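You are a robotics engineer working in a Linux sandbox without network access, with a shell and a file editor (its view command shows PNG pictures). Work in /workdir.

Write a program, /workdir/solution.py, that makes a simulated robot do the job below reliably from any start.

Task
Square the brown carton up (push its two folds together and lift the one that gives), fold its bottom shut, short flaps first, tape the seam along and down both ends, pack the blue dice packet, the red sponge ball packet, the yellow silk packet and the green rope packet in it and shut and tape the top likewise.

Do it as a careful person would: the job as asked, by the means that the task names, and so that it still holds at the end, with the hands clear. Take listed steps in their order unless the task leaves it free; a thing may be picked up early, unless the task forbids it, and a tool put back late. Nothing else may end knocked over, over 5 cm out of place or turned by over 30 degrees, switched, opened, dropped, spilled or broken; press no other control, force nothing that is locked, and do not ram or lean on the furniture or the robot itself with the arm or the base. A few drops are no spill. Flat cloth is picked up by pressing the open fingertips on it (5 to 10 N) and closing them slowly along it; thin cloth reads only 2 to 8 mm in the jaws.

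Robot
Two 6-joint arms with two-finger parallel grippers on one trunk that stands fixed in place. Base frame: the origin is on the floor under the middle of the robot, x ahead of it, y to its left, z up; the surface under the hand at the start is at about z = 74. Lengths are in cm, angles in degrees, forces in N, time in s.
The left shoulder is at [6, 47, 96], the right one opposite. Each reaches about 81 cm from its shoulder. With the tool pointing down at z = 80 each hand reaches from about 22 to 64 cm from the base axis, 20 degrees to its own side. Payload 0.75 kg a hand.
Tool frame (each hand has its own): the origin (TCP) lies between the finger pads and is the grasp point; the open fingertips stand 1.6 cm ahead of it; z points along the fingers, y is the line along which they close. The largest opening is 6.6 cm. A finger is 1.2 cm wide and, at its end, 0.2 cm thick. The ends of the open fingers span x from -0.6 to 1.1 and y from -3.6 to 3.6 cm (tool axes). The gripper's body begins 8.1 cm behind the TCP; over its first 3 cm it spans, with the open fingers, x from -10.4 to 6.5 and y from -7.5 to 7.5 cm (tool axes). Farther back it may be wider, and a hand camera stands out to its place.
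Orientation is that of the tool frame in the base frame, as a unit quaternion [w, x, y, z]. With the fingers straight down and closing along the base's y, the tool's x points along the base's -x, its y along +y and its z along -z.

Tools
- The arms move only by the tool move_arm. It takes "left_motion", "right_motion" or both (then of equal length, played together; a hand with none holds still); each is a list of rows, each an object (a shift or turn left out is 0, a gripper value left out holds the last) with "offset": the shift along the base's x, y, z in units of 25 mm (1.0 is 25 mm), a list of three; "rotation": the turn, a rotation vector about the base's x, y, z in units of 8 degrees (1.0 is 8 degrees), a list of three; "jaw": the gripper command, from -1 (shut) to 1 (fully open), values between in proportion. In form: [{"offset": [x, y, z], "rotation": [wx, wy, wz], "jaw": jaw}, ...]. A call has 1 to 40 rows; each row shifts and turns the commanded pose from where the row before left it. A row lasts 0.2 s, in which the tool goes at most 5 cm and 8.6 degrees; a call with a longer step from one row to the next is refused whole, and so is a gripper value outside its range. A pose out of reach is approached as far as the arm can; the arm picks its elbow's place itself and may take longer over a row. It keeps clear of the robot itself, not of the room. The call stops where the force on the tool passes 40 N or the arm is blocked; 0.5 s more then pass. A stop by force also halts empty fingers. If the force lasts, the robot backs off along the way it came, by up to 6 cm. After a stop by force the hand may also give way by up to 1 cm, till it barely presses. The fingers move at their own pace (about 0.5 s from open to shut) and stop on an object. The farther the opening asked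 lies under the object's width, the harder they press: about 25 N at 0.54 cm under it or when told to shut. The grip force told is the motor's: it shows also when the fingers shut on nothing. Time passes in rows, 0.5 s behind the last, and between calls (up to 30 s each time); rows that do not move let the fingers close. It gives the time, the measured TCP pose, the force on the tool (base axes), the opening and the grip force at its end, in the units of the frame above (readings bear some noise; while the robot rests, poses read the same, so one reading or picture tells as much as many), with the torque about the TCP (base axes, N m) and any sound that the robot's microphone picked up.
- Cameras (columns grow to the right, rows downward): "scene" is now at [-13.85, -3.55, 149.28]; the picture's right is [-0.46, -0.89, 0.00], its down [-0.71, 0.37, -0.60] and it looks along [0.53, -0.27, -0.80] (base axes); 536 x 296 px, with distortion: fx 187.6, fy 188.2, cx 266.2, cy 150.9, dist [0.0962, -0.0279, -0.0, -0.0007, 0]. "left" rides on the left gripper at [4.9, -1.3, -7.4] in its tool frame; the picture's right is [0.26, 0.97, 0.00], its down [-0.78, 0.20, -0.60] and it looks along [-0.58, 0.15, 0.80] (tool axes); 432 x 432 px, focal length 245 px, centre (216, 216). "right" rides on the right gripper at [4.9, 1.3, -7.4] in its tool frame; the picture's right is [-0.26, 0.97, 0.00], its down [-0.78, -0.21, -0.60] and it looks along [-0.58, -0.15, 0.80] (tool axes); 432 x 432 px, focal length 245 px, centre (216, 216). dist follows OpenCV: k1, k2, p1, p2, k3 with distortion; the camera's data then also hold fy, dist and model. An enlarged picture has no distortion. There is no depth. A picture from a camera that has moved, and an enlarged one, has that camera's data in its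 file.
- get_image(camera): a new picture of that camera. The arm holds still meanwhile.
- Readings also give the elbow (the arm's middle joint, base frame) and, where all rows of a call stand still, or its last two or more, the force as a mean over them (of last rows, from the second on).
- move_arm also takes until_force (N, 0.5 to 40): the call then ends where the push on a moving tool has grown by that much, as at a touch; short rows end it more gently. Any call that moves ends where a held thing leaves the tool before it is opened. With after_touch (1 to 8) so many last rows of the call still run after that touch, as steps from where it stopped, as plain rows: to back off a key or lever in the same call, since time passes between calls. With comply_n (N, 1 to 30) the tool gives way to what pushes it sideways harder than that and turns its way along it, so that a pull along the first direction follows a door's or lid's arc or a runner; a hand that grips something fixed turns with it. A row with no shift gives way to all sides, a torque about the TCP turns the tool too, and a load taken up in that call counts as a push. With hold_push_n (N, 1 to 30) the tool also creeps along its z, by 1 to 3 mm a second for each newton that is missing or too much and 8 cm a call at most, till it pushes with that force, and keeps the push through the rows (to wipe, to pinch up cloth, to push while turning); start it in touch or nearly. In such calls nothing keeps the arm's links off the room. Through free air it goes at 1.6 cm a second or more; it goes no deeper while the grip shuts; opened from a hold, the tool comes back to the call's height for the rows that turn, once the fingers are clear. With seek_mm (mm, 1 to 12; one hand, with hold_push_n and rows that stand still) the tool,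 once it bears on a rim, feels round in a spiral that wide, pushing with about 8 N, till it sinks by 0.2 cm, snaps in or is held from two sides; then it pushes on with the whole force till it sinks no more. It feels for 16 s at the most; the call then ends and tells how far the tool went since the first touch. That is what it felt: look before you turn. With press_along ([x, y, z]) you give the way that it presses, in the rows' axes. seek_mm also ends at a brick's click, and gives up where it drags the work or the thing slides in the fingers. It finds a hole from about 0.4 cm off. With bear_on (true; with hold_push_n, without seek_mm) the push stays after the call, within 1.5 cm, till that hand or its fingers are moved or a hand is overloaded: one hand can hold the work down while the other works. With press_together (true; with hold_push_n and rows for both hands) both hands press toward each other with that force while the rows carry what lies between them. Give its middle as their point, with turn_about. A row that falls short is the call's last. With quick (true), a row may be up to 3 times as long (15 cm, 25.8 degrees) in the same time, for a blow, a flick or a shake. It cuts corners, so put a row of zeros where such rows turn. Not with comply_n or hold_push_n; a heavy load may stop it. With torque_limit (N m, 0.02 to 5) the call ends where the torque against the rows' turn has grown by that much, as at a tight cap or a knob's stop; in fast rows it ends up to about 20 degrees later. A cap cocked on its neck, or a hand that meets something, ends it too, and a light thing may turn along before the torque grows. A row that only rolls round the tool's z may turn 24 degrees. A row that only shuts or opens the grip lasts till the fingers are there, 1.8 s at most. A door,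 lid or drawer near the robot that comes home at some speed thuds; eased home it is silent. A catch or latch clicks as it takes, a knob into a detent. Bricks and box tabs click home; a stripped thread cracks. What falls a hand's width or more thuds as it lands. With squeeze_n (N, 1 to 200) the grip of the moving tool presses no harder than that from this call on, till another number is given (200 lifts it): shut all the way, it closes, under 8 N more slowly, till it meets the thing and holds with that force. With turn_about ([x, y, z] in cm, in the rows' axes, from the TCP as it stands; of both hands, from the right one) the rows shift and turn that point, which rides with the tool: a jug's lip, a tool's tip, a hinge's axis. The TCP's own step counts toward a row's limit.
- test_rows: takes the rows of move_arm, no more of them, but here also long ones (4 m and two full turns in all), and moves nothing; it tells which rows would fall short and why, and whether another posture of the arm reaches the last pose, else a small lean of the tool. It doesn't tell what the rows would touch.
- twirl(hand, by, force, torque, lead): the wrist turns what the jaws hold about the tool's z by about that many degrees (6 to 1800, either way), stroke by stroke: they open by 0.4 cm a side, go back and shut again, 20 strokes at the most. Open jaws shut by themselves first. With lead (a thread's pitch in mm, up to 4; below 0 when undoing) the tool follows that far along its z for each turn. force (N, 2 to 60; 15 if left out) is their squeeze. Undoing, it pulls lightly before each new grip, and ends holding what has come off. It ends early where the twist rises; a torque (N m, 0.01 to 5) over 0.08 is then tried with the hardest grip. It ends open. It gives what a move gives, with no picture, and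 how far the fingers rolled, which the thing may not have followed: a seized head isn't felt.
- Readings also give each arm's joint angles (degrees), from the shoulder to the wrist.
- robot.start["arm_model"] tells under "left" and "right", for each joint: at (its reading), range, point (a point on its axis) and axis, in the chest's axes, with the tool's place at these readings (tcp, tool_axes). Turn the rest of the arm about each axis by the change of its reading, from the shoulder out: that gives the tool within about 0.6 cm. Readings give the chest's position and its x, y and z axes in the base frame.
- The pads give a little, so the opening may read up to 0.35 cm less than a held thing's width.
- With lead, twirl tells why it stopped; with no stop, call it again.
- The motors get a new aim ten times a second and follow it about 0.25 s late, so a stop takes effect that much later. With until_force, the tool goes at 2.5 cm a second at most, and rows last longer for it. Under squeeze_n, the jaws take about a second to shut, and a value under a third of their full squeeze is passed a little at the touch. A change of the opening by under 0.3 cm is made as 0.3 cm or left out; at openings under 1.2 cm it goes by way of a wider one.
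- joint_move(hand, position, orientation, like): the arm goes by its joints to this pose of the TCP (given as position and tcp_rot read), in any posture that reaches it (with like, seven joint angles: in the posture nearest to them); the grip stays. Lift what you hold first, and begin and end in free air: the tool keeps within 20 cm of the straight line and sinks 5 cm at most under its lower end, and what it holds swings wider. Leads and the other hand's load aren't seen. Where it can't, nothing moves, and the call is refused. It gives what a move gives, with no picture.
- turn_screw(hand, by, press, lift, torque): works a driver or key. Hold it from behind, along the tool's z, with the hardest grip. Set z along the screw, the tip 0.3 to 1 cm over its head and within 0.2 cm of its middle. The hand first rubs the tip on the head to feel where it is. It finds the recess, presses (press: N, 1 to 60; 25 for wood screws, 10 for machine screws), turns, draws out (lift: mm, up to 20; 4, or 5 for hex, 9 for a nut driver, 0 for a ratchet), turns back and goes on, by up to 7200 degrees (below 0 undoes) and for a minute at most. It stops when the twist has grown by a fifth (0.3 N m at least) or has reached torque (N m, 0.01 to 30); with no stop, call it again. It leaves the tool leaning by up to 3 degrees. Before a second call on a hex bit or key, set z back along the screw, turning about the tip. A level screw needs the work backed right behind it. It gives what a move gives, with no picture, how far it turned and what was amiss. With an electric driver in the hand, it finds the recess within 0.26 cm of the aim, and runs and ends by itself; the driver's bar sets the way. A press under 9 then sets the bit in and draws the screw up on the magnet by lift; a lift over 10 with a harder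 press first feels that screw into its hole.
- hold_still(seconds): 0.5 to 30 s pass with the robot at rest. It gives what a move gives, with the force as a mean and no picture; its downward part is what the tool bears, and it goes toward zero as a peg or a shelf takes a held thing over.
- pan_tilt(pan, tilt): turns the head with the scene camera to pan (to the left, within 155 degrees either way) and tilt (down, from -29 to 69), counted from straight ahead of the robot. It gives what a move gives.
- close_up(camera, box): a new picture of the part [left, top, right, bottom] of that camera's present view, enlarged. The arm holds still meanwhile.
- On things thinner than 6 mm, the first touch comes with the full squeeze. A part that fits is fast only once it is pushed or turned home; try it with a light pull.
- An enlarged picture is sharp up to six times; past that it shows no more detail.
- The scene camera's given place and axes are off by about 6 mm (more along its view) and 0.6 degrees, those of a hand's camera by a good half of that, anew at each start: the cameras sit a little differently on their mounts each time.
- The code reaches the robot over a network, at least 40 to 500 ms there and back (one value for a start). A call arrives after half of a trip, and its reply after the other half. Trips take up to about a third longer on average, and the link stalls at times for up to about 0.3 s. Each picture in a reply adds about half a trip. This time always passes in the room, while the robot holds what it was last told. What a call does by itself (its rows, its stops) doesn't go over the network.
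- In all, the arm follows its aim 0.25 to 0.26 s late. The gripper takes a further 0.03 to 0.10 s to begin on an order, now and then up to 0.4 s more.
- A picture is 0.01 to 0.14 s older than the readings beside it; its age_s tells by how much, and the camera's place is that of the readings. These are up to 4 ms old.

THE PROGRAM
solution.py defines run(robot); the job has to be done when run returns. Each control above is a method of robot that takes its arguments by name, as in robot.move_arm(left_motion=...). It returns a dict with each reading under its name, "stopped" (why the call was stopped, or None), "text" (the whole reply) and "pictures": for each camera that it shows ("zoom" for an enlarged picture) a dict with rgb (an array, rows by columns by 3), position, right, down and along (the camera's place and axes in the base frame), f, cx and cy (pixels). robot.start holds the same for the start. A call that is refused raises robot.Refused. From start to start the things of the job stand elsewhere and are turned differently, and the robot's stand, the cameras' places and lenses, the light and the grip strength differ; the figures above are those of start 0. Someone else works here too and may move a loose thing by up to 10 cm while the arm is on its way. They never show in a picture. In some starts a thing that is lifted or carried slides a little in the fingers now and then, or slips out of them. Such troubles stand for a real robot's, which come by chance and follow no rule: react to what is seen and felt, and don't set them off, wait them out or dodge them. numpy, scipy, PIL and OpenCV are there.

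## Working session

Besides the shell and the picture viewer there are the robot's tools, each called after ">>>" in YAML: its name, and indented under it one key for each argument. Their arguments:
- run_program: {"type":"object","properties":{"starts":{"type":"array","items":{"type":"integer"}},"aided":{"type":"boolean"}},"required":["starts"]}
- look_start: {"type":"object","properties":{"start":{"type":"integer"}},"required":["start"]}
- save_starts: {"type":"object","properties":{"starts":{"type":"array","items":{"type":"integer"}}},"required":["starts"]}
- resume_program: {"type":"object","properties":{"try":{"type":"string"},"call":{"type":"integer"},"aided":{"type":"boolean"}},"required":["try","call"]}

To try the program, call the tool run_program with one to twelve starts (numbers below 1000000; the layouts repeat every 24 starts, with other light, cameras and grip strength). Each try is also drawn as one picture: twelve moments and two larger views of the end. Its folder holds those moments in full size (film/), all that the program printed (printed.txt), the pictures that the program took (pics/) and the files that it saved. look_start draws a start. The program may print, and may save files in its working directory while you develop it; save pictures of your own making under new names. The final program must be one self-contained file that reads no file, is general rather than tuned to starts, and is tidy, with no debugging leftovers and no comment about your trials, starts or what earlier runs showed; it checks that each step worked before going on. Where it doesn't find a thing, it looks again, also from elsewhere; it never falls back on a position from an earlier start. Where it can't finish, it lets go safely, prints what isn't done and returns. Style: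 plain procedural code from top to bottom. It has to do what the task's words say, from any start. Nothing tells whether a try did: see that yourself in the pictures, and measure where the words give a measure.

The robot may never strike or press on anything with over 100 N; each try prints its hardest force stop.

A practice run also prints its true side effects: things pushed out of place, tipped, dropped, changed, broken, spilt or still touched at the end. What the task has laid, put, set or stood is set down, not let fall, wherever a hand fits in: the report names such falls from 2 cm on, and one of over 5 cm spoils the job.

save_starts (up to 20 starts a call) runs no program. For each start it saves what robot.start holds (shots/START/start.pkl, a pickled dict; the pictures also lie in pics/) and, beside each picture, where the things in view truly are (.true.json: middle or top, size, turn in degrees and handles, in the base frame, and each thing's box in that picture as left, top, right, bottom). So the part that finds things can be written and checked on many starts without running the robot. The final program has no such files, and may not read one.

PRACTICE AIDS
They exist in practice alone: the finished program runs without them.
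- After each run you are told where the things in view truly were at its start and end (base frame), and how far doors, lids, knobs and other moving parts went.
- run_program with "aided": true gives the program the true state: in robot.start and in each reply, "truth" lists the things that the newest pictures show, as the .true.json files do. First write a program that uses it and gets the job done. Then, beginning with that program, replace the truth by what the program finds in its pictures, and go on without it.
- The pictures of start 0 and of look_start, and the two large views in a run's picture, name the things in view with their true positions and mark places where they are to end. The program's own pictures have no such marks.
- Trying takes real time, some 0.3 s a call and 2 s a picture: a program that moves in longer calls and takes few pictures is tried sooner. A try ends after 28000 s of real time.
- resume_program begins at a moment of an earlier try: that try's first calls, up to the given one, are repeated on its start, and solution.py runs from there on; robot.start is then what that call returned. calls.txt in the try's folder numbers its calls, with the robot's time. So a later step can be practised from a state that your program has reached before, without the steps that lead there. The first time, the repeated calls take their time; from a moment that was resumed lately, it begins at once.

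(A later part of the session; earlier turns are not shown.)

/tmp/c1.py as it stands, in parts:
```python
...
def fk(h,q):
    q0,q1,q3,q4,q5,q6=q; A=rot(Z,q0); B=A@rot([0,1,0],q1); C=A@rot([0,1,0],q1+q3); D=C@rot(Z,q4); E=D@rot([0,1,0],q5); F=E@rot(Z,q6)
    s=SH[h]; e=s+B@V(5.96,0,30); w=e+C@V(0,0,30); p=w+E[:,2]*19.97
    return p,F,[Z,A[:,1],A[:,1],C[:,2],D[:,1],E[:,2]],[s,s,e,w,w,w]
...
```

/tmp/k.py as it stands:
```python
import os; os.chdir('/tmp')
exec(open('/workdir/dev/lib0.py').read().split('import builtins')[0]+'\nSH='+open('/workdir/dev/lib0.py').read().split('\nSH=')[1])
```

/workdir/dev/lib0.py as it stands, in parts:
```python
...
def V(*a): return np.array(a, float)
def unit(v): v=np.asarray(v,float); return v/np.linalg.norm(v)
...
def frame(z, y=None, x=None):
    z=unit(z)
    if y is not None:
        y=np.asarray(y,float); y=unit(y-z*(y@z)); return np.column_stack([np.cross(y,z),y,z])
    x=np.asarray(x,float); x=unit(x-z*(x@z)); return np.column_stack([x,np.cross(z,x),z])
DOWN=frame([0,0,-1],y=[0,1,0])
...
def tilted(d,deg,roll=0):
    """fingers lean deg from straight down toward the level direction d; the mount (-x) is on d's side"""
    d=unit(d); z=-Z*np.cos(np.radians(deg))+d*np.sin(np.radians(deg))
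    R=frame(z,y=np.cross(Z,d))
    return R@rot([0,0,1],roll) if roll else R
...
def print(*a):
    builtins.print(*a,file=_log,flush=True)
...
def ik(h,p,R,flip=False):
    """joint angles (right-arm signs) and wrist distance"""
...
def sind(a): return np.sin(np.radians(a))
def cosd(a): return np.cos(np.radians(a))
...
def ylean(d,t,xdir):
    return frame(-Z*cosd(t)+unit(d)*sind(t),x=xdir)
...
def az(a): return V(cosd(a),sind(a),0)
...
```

View /workdir/view/a.png

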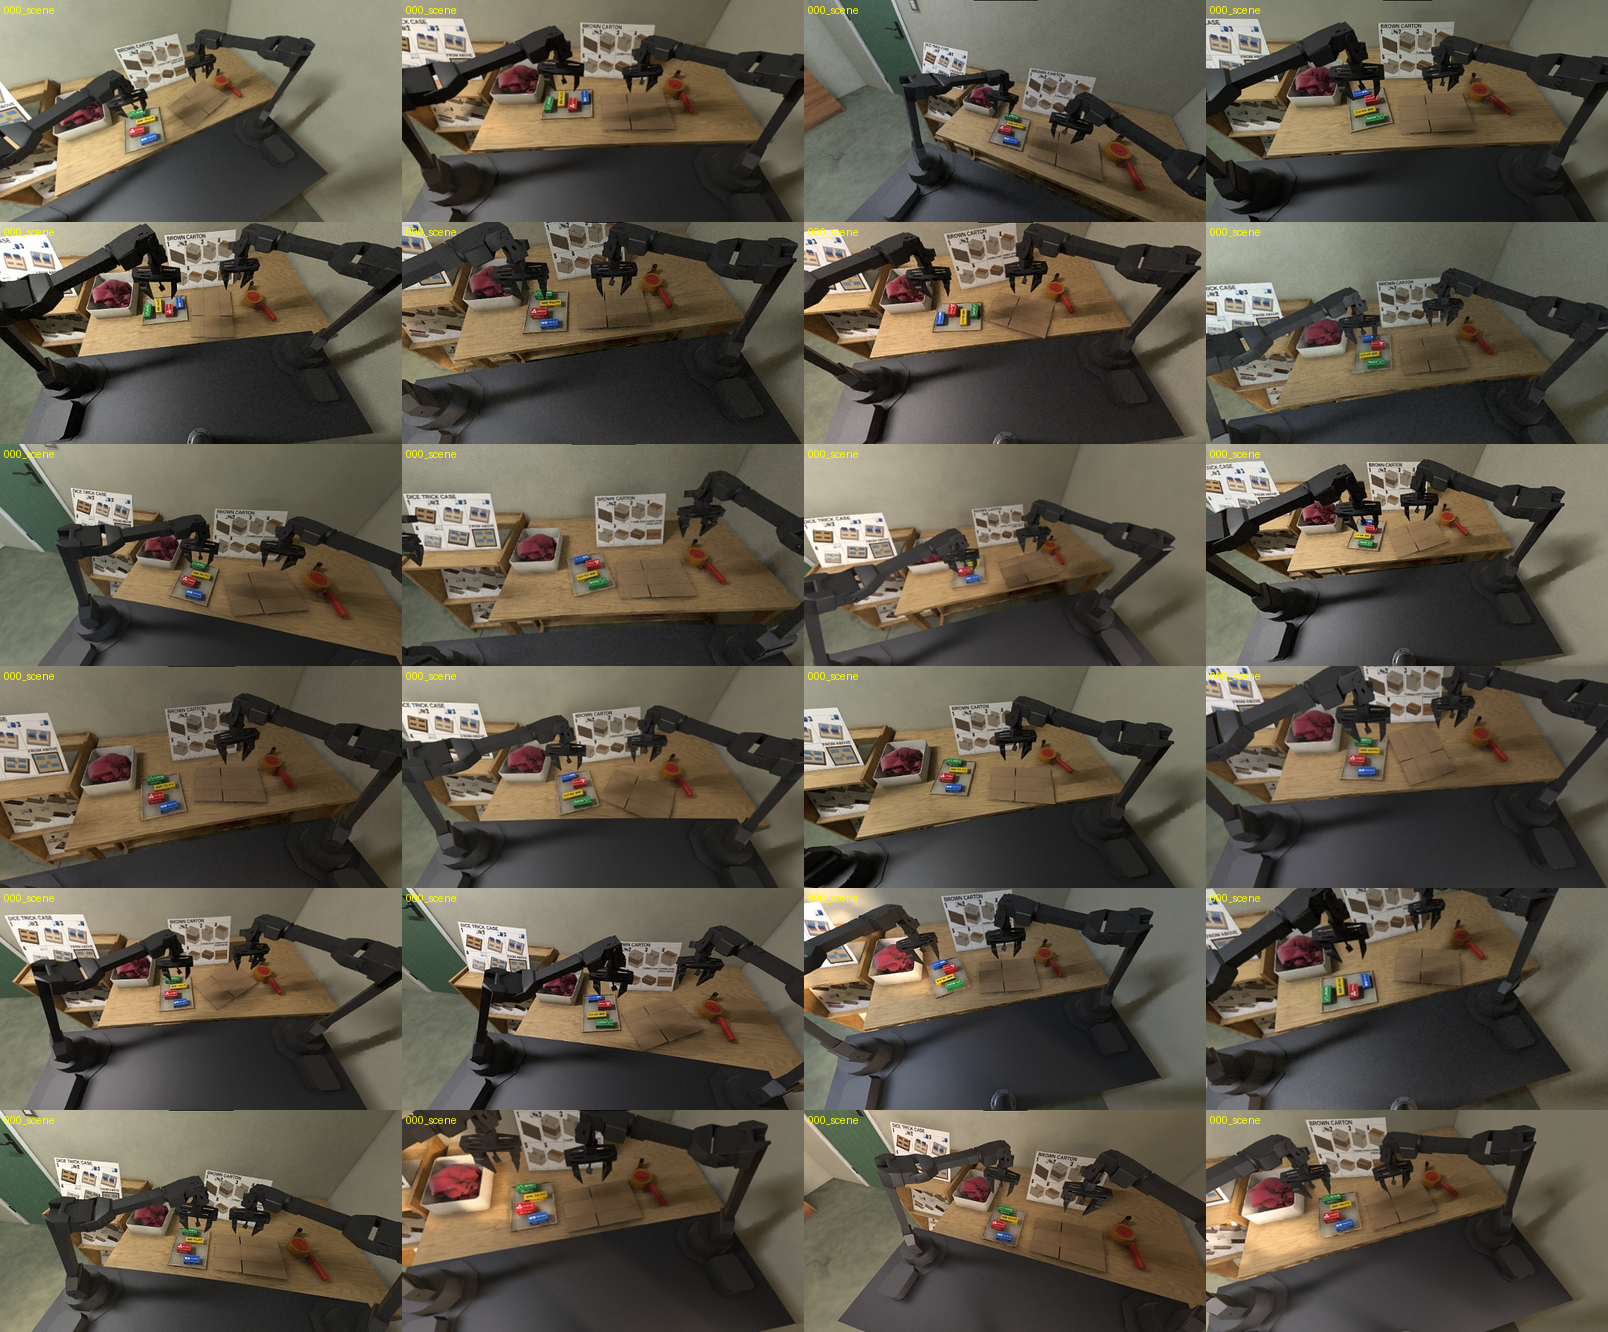

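```bash
cd /workdir; cat > /tmp/c4.py <<'EOF'
exec(open('/tmp/c1.py').read().split("if __name__")[0])
CAMP=V(-13,0,149.5)
BOX=[((-2.5,-7.7,-12),(2.2,7.7,-7.8)),((3,-3,-10.5),(6.8,3,-6.3)),((-11.8,-2.8,-14.5),(-2,2.8,-8.8)),((-3.5,-4,-23),(3.5,4,-11))]
def hidden(h,q,P):
    p,R,ax,pt=fk(h,q); d=unit(CAMP-P); X=P+np.outer(np.arange(1,60,.7),d); L=(X-p)@R
    for a,b in BOX:
        if np.any(np.all((L>V(*a)-.5)&(L<V(*b)+.5),1)): return True
    for a,b in ((pt[1],pt[2]),(pt[2],pt[3])):
        t=np.clip((X-a)@(b-a)/((b-a)@(b-a)),0,1)
        if np.linalg.norm(X-a-np.outer(t,b-a),axis=1).min()<5.5: return True
    return False
def jac(h,q,tip):
    p,R,ax,pt=fk(h,q); P=p+R@tip; J=np.zeros((3,18)); o=6 if h=='left' else 12
    for j in range(6): J[:,o+j]=np.cross(ax[j],P-pt[j])*np.pi/180
    C=np.zeros((3,18)); C[:,:3]=np.eye(3)
    for j in range(3): C[:,3+j]=np.cross(np.eye(3)[j],P-CAMP)*np.pi/180
    return P,J,C
def info(h,q):
    I=np.zeros((18,18))
    for s in (-1,1):
        P,J,C=jac(h,q,V(0,3.4*s,.5)); d=unit(P-CAMP); N=np.eye(3)-np.outer(d,d); A=N@(J-C)
        I+=A.T@A/.2**2
    return I
rs=np.random.RandomState(0); cand={'left':[],'right':[]}
for h in cand:
    while len(cand[h])<500:
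        P=V(rs.choice([30,36,42,48]),rs.choice([-10,0,10,20] if h=='left' else [-45,-35,-25,-15,-5]),rs.choice([86,90]))
        a=rs.choice(np.arange(-120,1,30) if h=='left' else np.arange(0,151,30)); t=rs.choice([0,20,40,55]); r=rs.choice([0,0,45,-45,90,-90,135,-135,180])
        if t==0: r=0
        R=tilted(az(a),t,r); q,d=ik(h,P,R)
        if d>55 or d<27 or abs(q[5])>160 or q[4]<20 or q[4]>115 or abs(q[3])>120: continue
        v=unit(P-CAMP); 
        if abs(v@R[:,2])>.85: continue
        e=np.cross(v,R[:,2]); 
        if abs(unit(e)@R[:,1])<.6: continue
        low=min((P+R@V(x,y,z))[2] for a_,b_ in BOX for x in (a_[0],b_[0]) for y in (a_[1],b_[1]) for z in (a_[2],b_[2]))
        if low<85: continue
        if any(hidden(h,q,P+R@V(x,s*y,z)) for s in(-1,1) for x,y,z in ((0,3.4,1.6),(1.5,4,-1.5),(-1.5,4,-1.5))): continue
        cand[h].append(((*P,a,t,r),q,info(h,q)))
work=[('left',V(40,0,75),ylean(az(-90),32,az(180))),('left',V(40,-3,92),tilted(az(-90),40)),('left',V(42,-9,88),tilted(az(-78),52)),('left',V(42,-5,84),tilted(az(-102),55,180)),('left',V(50,15,77),tilted(az(-90),25)),('left',V(35,15,77),tilted(az(-90),25)),('left',V(36,-3,77),tilted(az(-25),25)),
('right',V(40,-35,75),tilted(az(90),0)),('right',V(28,-15,82),frame(az(0)*cosd(22)-Z*sind(22),x=az(-90))),('right',V(40,-24,92),tilted(az(82),36)),('right',V(40,-18,88),tilted(az(78),48)),('right',V(42,-45,76),tilted(az(12),5,180)),('right',V(36,-3,77),tilted(az(0),0)),('right',V(44,-23,78),tilted(az(180),0)),('right',V(40,-3,90),tilted(az(0),10)),('right',V(42,-14,110),tilted(az(80),45,0))]
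G=[]
for h,P,R in work:
    P,J,C=jac(h,ik(h,P,R)[0],V(0,0,1)); d=unit(P-CAMP); G.append(J-(C-np.outer(d/d[2],C[2])))
G=np.array(G)
prior=np.diag(1/V(.5,.5,.7,.4,.4,.4,*[1.3,.9,.9,3,1.7,2.5]*2)**2)
def touch(h,P):
    P,J,C=jac(h,ik(h,P,DOWN)[0],V(0,0,1.6)); return np.outer(J[2],J[2])/.15**2
def cost(I): return np.sqrt(np.einsum('nij,jk,nik->n',G,np.linalg.inv(I),G))
print('none',cost(prior))
for T in (0,1):
  for n in (5,7):
    I0=prior+(touch('left',V(38,0,75.6))+touch('right',V(38,-30,75.6)) if T else 0)
    ch=[(h,rs.randint(500)) for h in cand for k in range(n)]
    for it in range(3):
        for i,(h,k) in enumerate(ch):
            B=I0+sum(cand[g][m][2] for j,(g,m) in enumerate(ch) if j!=i)
            ch[i]=(h,min((m for m in range(500) if (h,m) not in ch or m==k),key=lambda m:(cost(B+cand[h][m][2])**2).sum()))
    I=I0+sum(cand[g][m][2] for g,m in ch); print(T,n,cost(I)); print('  sd',np.sqrt(np.diag(np.linalg.inv(I))))
    if n==7:
        for g,m in ch: print(g,[int(v) for v in cand[g][m][0]],cand[g][m][1].round())
EOF
python3 /tmp/c4.py
```

```text
none [2.41 2.47 2.55 2.54 2.47 2.11 2.41 2.14 2.1  2.19 2.18 2.2  2.39 2.3  2.46 2.46]
0 5 [0.4  0.43 0.46 0.43 0.41 0.33 0.54 0.36 0.49 0.39 0.41 0.38 0.45 0.41 0.48 0.55]
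  sd [0.32 0.37 0.34 0.23 0.27 0.24 0.27 0.39 0.36 0.71 0.61 1.32 0.33 0.38 0.35 0.46 0.48 1.37]
0 7 [0.35 0.37 0.39 0.37 0.37 0.3  0.42 0.32 0.42 0.34 0.35 0.33 0.4  0.36 0.43 0.47]
  sd [0.29 0.36 0.29 0.22 0.27 0.19 0.22 0.33 0.34 0.56 0.36 1.15 0.27 0.36 0.29 0.4  0.42 1.27]
left [42, -10, 90, -90, 55, 0] [-48.  48.  63. -59.  39.  79.]
left [30, 20, 90, -90, 40, -90] [-31.   0. 133. -59.  40.  14.]
left [48, 20, 90, -120, 55, 180] [-14.  42.  73. -52.  88. -61.]
left [42, -10, 90, -90, 55, 0] [-48.  48.  63. -59.  39.  79.]
left [36, 20, 90, -90, 20, 0] [-34.   9. 113. -22.  49.  69.]
left [42, 20, 90, -60, 55, 90] [ -25.   10.  129. -107.   30. -139.]
left [30, -10, 90, -90, 55, 0] [-59.  34.  88. -75.  26.  92.]
right [30, -45, 90, 90, 20, 0] [ -11.  -11.  137.   23.   60. -114.]
right [30, -5, 90, 90, 55, 90] [ 47.  17. 119.  93.  34. -32.]
right [30, -45, 90, 90, 55, 0] [ -31.    7.  135.   46.   79. -147.]
right [48, -5, 90, 90, 55, -45] [  31.   38.   82.   67.   49. -146.]
right [30, -5, 86, 90, 40, 0] [ 51.  20. 113.  63.  27. -92.]
right [48, -15, 86, 120, 20, 0] [ 30.  41.  69.  21.  72. -97.]
right [30, -25, 90, 150, 20, 180] [ 32.   8. 115.  19.  68.  53.]
1 5 [0.24 0.25 0.25 0.25 0.25 0.22 0.32 0.26 0.37 0.25 0.27 0.27 0.31 0.28 0.32 0.37]
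  sd [0.28 0.35 0.32 0.22 0.25 0.2  0.22 0.27 0.47 0.55 0.37 1.23 0.29 0.27 0.36 0.39 0.39 1.38]
1 7 [0.22 0.23 0.23 0.23 0.23 0.19 0.3  0.24 0.33 0.23 0.24 0.26 0.29 0.26 0.29 0.34]
  sd [0.27 0.34 0.31 0.21 0.24 0.18 0.2  0.24 0.4  0.49 0.34 1.07 0.27 0.26 0.32 0.36 0.35 1.16]
left [36, 20, 90, -90, 20, 0] [-34.   9. 113. -22.  49.  69.]
left [42, -10, 90, -90, 55, 0] [-48.  48.  63. -59.  39.  79.]
left [48, 20, 86, -120, 20, 0] [-25.  36.  77. -21.  70. 103.]
left [36, 20, 90, -90, 20, 0] [-34.   9. 113. -22.  49.  69.]
left [42, 20, 90, -60, 55, 90] [ -25.   10.  129. -107.   30. -139.]
left [30, -10, 90, -120, 55, -90] [-53.  46.  66. -61.  59.   6.]
left [30, -10, 90, -90, 55, 0] [-59.  34.  88. -75.  26.  92.]
right [30, -15, 90, 150, 20, 45] [ 44.  18. 100.  21.  69. -70.]
right [30, -5, 90, 90, 55, 90] [ 47.  17. 119.  93.  34. -32.]
right [48, -15, 86, 120, 20, 0] [ 30.  41.  69.  21.  72. -97.]
right [42, -45, 90, 60, 55, 135] [-24.  10. 130.  70.  60.   2.]
right [30, -5, 86, 90, 40, 0] [ 51.  20. 113.  63.  27. -92.]
right [30, -45, 90, 150, 20, 180] [ -3.  -1. 126.   9.  73.  23.]
right [30, -15, 90, 150, 20, 45] [ 44.  18. 100.  21.  69. -70.]
```

```bash
cd /workdir; ls; ls dev; cat dev/lib0.py
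```

```text
dev
last.sh
log.txt
mont.py
pics
runs
shots
solution.py
start0
view
e1.py
e10.py
e11.py
e12.py
e13.py
e14.py
e15.py
e16.py
e17.py
e18.py
e19.py
e2.py
e20.py
e21.py
e22.py
e23.py
e24.py
e25.py
e26.py
e3.py
e4.py
e5.py
e6.py
e7.py
e8.py
e9.py
fitk.py
kin.py
lay.py
lib0.py
log.txt
ortho.py
s1.py
s2.py
s3.py
steps.py
viz.py
import numpy as np, json, pickle
from scipy.spatial.transform import Rotation as Rot
np.set_printoptions(precision=1, suppress=True, linewidth=200)
S = {}
def V(*a): return np.array(a, float)
def unit(v): v=np.asarray(v,float); return v/np.linalg.norm(v)
def rot(axis, deg): return Rot.from_rotvec(unit(axis)*np.radians(deg)).as_matrix()
def quat2R(q): return Rot.from_quat([q[1],q[2],q[3],q[0]]).as_matrix()
def R2quat(R): q=Rot.from_matrix(R).as_quat(); return [float(q[3]),float(q[0]),float(q[1]),float(q[2])]
def rotvec(R): return np.degrees(Rot.from_matrix(R).as_rotvec())
def frame(z, y=None, x=None):
    z=unit(z)
    if y is not None:
        y=np.asarray(y,float); y=unit(y-z*(y@z)); return np.column_stack([np.cross(y,z),y,z])
    x=np.asarray(x,float); x=unit(x-z*(x@z)); return np.column_stack([x,np.cross(z,x),z])
DOWN=frame([0,0,-1],y=[0,1,0])
_dat=open('dat.jsonl','w')
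def init(robot):
    S['robot']=robot; S['r']=robot.start; S['T']={}; S['n']=0
    note(robot.start)
    S['cmd']={h:pose(h) for h in ('left','right')}
def note(r):
    if 'left_position' in r: S['r']=r
    for t in r.get('truth') or []: S['T'][t['name']]=t
    return r
def pose(h): return np.array(S['r'][h+'_position'],float), quat2R(S['r'][h+'_tcp_rot'])
def force(h): return np.array(S['r'][h+'_wrist_force'],float)
def show(tag='',hands=('left','right')):
    r=S['r']; s=f"[{S['n']}] {tag} t={r['time_s']}"
    for h in hands:
        p,R=pose(h); cp,cR=S['cmd'][h]
        s+=f" | {h[0]} p{p} e{p-cp} a{np.linalg.norm(rotvec(R@cR.T)):.1f} F{force(h)} g{r[h+'_finger_gap']}"
    if r.get('stopped'): s+=' STOP '+str(r['stopped'])[11:62]
    print(s)
def rows_for(start, wps, counts):
    rows=[]; p0,R0=start
    for (p1,R1,jaw),n in zip(wps,counts):
        d=(p1-p0)/n/2.5; w=rotvec(R1@R0.T)/n/8
        for i in range(n):
            row={'offset':[float(v) for v in d],'rotation':[float(v) for v in w]}
            if jaw is not None: row['jaw']=float(jaw)
            rows.append(row)
        p0,R0=p1,R1
    return rows
def move(left=None, right=None, step=3.0, turn=7.0, still=0, tag='', **kw):
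    """each hand: a waypoint (p,R[,jaw]) or a list of them"""
    plan={}
    for h,w in (('left',left),('right',right)):
        if w is None: continue
        if isinstance(w,tuple): w=[w]
        p0,R0=S['cmd'][h]; out=[]
        for x in w:
            p=p0 if x[0] is None else np.array(x[0],float); R=R0 if len(x)<2 or x[1] is None else x[1]
            out.append((p,R,x[2] if len(x)>2 else None)); p0,R0=p,R
        plan[h]=out
    m=max(len(w) for w in plan.values())
    counts=[1]*m
    for h,w in plan.items():
        while len(w)<m: w.append(w[-1])
        p0,R0=S['cmd'][h]
        for i,(p,R,j) in enumerate(w):
            counts[i]=max(counts[i],int(np.ceil(np.linalg.norm(p-p0)/step-1e-6)),int(np.ceil(np.linalg.norm(rotvec(R@R0.T))/turn-1e-6))); p0,R0=p,R
    rows={h:rows_for(S['cmd'][h],w,counts)+[{'offset':[0,0,0]}]*still for h,w in plan.items()}
    N=sum(counts)+still
    for a in range(0,N,40):
        r=note(S['robot'].move_arm(**{h+'_motion':x[a:a+40] for h,x in rows.items()},**kw)); S['n']+=1
        if r['stopped']: break
    for h,w in plan.items():
        S['cmd'][h]=pose(h) if r['stopped'] or h+' hand out of reach' in r['text'] else (w[-1][0],w[-1][1])
    for h in plan:
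        if not r['stopped'] and 'out of reach' not in r['text']: _dat.write(json.dumps([h,list(map(float,S['cmd'][h][0])),S['cmd'][h][1].tolist(),r[h+'_joint angles'],r[h+'_position'],r[h+'_tcp_rot'],r[h+'_wrist_force'],r[h+'_torque']],default=lambda a:a.tolist())+'\n'); _dat.flush()
    if tag is not None: show(tag,list(plan))
    extra=[l for l in r['text'].split('\n') if not l.startswith(('time_s','left_','right_','chest','head','left joints','right joints','stops so far','stopped in'))]
    if extra: print(f"     >>[{S['n']}]",' / '.join(extra)[:200])
    return r
def jaw(h, v, rows=3, **kw):
    return move(**{h:(None,None,v)}, still=rows, tag=f'jaw {h} {v}', **kw)
def pic(cam):
    S['n']+=1
    return note(S['robot'].get_image(camera=cam))['pictures'][cam]
def project(c,P):
    d=np.asarray(P,float)-c['position']; z=d@c['along']
    x=(d@c['right'])/z; y=(d@c['down'])/z
    if 'dist' in c:
        k1,k2,p1,p2,k3=c['dist']; r2=x*x+y*y; g=1+k1*r2+k2*r2*r2+k3*r2**3
        x,y=x*g+2*p1*x*y+p2*(r2+2*x*x), y*g+p1*(r2+2*y*y)+2*p2*x*y
    return np.stack([c['cx']+c['f']*x, c['cy']+c.get('fy',c['f'])*y],-1)
def head(P):
    d=np.asarray(P,float)-V(-13,0,149.5)
    S['n']+=2
    note(S['robot'].pan_tilt(pan=float(np.degrees(np.arctan2(d[1],d[0]))),tilt=float(np.degrees(np.arctan2(-d[2],np.hypot(d[0],d[1]))))))
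    S['scene']=note(S['robot'].get_image(camera='scene'))['pictures']['scene']
    return S['scene']
def zoom(P,half,c=None,cam='scene'):
    c=c or S['scene']; u,v=project(c,P); w=half*c['f']/((np.asarray(P,float)-c['position'])@c['along'])
    H,W=c['rgb'].shape[:2]; wu=w*W/H
    S['n']+=1
    return note(S['robot'].close_up(camera=cam,box=[int(max(0,u-wu)),int(max(0,v-w)),int(min(W,u+wu)),int(min(H,v+w))]))['pictures']['zoom']
CAM={'left':(V(4.9,-1.3,-7.4),np.column_stack([unit([.26,.97,0]),unit([-.78,.20,-.60]),unit([-.58,.15,.80])])),
     'right':(V(4.9,1.3,-7.4),np.column_stack([unit([-.26,.97,0]),unit([-.78,-.21,-.60]),unit([-.58,-.15,.80])]))}
def tr(*names):
    for n,t in S['T'].items():
        if any(k in n for k in names):
            print('     T',n.replace('brown carton','bc'),t.get('centre',t.get('top')),*[f'{k}={t[k]}' for k in ('yaw','tilt','now') if k in t])
Z=V(0,0,1)
def tipat(tip,R,off=(0,0,1.6)): return np.asarray(tip,float)-R@np.asarray(off,float)
def tilted(d,deg,roll=0):
    """fingers lean deg from straight down toward the level direction d; the mount (-x) is on d's side"""
    d=unit(d); z=-Z*np.cos(np.radians(deg))+d*np.sin(np.radians(deg))
    R=frame(z,y=np.cross(Z,d))
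    return R@rot([0,0,1],roll) if roll else R
def ang():
    o=[]
    for n,t in sorted(S['T'].items()):
        if 'now' in t: o.append(''.join(w[0] for w in n.split()[2:])+f"={t['now']:.0f}")
    c=S['T'].get('brown carton')
    print('     A',' '.join(o), *( [c['centre'],c['yaw'],c['tilt']] if c else []))
import builtins
_log=open('log.txt','w')
def print(*a):
    builtins.print(*a,file=_log,flush=True)
SH={'left':V(6,47,96),'right':V(6,-47,96)}
def ik(h,p,R,flip=False):
    """joint angles (right-arm signs) and wrist distance"""
    w=np.asarray(p,float)-R[:,2]*19.97-SH[h]
    q0=np.degrees(np.arctan2(w[1],w[0])); r=np.hypot(w[0],w[1]); d=np.hypot(r,w[2])
    a,b=np.hypot(5.96,30),30.0; off=np.degrees(np.arctan2(5.96,30))
    dd=min(d,a+b-1e-6)
    e=np.degrees(np.arccos((dd*dd-a*a-b*b)/(2*a*b)))
    q1=np.degrees(np.arctan2(r,w[2]))-np.degrees(np.arccos((a*a+dd*dd-b*b)/(2*a*dd)))-off
    q3=e+off
    M=(rot(Z,q0)@rot([0,1,0],q1+q3)).T@R
    q5=np.degrees(np.arccos(np.clip(M[2,2],-1,1))); q4=np.degrees(np.arctan2(M[1,2],M[0,2])); q6=np.degrees(np.arctan2(M[2,1],-M[2,0]))
    if flip: q5=-q5; q4=(q4+360)%360-180; q6=(q6+360)%360-180
    return V(q0,q1,q3,q4,q5,q6),d
def joints(h):
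    q=np.array(S['r'][h+'_joint angles'])[[0,1,3,4,5,6]]
    return q*(V(-1,1,1,-1,1,-1) if h=='left' else 1)
def sind(a): return np.sin(np.radians(a))
def cosd(a): return np.cos(np.radians(a))
def face(s): return V(-0.55-0.326*s,0,1.6-0.945*s)
def touch(h,goal,n=14,step=.4):
    last=None
    for k in range(7):
        r=move(**{h:(goal,None)},step=step,until_force=n,tag=None)
        p=pose(h)[0]
        if not r['stopped']: return False
        if last is not None and np.linalg.norm(p-last)<.15: return True
        last=p
    return True
def shift(left=None,right=None,**kw):
    return move(**{h:(S['cmd'][h][0]+np.asarray(d,float),None) for h,d in (('left',left),('right',right)) if d is not None},**kw)
def ylean(d,t,xdir):
    return frame(-Z*cosd(t)+unit(d)*sind(t),x=xdir)
def ck(name):
    pickle.dump({k:v for k,v in S.items() if k not in('robot','r')},open(f'ck_{name}.pkl','wb')); print(f'#### ck {name} at call',S['n'])
def resume(robot,run,name):
    import glob
    S.update(pickle.load(open(glob.glob(f'/workdir/runs/{run:03d}_*/ck_{name}.pkl')[0],'rb'))); S['robot']=robot; S['r']=robot.start
    if 'left_position' not in robot.start: print('no readings')
    note(robot.start)
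def wait(s):
    S['n']+=1; note(S['robot'].hold_still(seconds=s))
def settle(tol=.25,tries=3,**goal):
    """goal: hand=(p,R): corrects the command until the readings are there"""
    for k in range(tries):
        fix={}
        for h,(p,R) in goal.items():
            q,Q=pose(h)
            if np.linalg.norm(p-q)>tol or np.linalg.norm(rotvec(R@Q.T))>1.5:
                fix[h]=(S['cmd'][h][0]+.8*(p-q),Rot.from_rotvec(np.radians(.8*rotvec(R@Q.T))).as_matrix()@S['cmd'][h][1])
        if not fix: return
        move(**fix,tag=None)
def goto(h,p,R,flip=False,tag='goto'):
    q,d=ik(h,p,R,flip); q=q*(V(-1,1,1,-1,1,-1) if h=='left' else 1)
    like=[float(v) for v in (q[0],q[1],0,q[2],q[3],q[4],q[5])]
    S['n']+=1
    r=note(S['robot'].joint_move(hand=h,position=[float(v) for v in p],orientation=R2quat(R),like=like))
    S['cmd'][h]=(np.array(p,float),R)
    if tag is not None: show(tag,[h]); print('     q',joints(h),'want',ik(h,p,R,flip)[0])
    return r
def between(h,a,b,t):
    """pose part way from a to b, with the wrist's roll kept inside its range"""
    flip=joints(h)[4]<0
    (p0,R0),(p1,R1)=a,b
    p=p0+(p1-p0)*t; ax=np.cross(R0[:,2],R1[:,2]); an=np.degrees(np.arctan2(np.linalg.norm(ax),R0[:,2]@R1[:,2]))
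    R=(rot(ax,an*t) if an>.01 else np.eye(3))@R0
    q=ik(h,p0,R0,flip)[0][5]*(1-t)+ik(h,p1,R1,flip)[0][5]*t
    return p,R@rot(Z,q-ik(h,p,R,flip)[0][5])
def travel(left=None,right=None,n=6,step=4,turn=8,tag=None,**kw):
    plan={}
    for h,w in (('left',left),('right',right)):
        if w is None: continue
        if isinstance(w,tuple): w=[w]
        a=S['cmd'][h]; plan[h]=[]
        for x in w:
            b=(a[0] if x[0] is None else np.asarray(x[0],float),a[1] if x[1] is None else x[1])
            plan[h]+=[between(h,a,b,(k+1)/n)+tuple(x[2:]) for k in range(n)]; a=b
    return move(**plan,step=step,turn=turn,tag=tag,**kw)
def gunpose():
    """roller centre and gun axes, from the truth and the closing axis"""
    g=S['T']['red tape gun']; G=V(*g['centre']); d=G-V(*g['handles'][0]); y=pose('right')[1][:,1]
    y=y*S.get('gsign',1); n=unit(np.cross(d,y)); e=unit(d)
    gx=rot(n,-np.degrees(np.arctan2(1.8,9.3)))@e; gy=np.cross(n,gx)
    return G+14.1*gx-5*gy,np.column_stack([gx,gy,n])
def gunin():
    c,G=gunpose(); p,R=pose('right'); S['gun']=(R.T@(c-p),R.T@G)
    print('     G roller',c,'in tool',S['gun'][0],'gx',G[:,0].round(2).tolist(),'gz',G[:,2].round(2).tolist())
def gp(c,th,trav):
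    """tool pose that puts the roller's centre at c, the handle leaning th toward the travel"""
    G=rot(np.cross(Z,trav),th)@np.column_stack([-Z,-trav,np.cross(Z,trav)])
    R=G@S['gun'][1].T
    return (c-R@S['gun'][0],R)

def under(s): return V(0.55+0.326*s,0,1.6-0.945*s)
def track(h,way,mask=V(1,1,0),gain=.7,cap=4,tag=None,each=None,**kw):
    """way: (p,R,push) ; the error along mask is fed back"""
    bias=S['cmd'][h][0]-pose(h)[0]; bias=bias*mask*.5
    for k,(p,R,push) in enumerate(way):
        r=move(**{h:(p+push+bias,R)},tag=tag,**kw)
        if r['stopped']: return False
        bias=bias+gain*(p-pose(h)[0])*mask
        if np.linalg.norm(bias)>cap: bias*=cap/np.linalg.norm(bias)
        if each: each(k)
    return True
def track2(ways,mask=V(1,1,1),gain=.7,cap=4,tag=None,each=None,**kw):
    """ways: hand -> [(p,R[,jaw])]; the error along mask is fed back"""
    bias={h:np.zeros(3) for h in ways}
    for k in range(len(next(iter(ways.values())))):
        r=move(**{h:(w[k][0]+bias[h],)+tuple(w[k][1:]) for h,w in ways.items()},tag=None,**kw)
        if tag is not None: print(f"[{S['n']}]",tag,k,*[f"{h[0]} err{pose(h)[0]-w[k][0]} b{bias[h]} F{force(h)}" for h,w in ways.items()],(r['stopped'] or '')[:50],'REACH' if 'out of reach' in r['text'] else '')
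        if r['stopped']: return False
        for h,w in ways.items():
            b=bias[h]+gain*(w[k][0]-pose(h)[0])*mask
            bias[h]=b*min(1,cap/max(1e-6,np.linalg.norm(b)))
        if each: each(k)
    return True
def az(a): return V(cosd(a),sind(a),0)
def boxpose():
    c=S['T']['brown carton']; u=az(c['yaw']); w=np.cross(Z,u); M=V(*c['centre'])
    lw=S['T']['brown carton left wall']['now']; d=u*cosd(lw)+w*sind(lw)
    return M+d*7.65+Z*5.0,u,w
```

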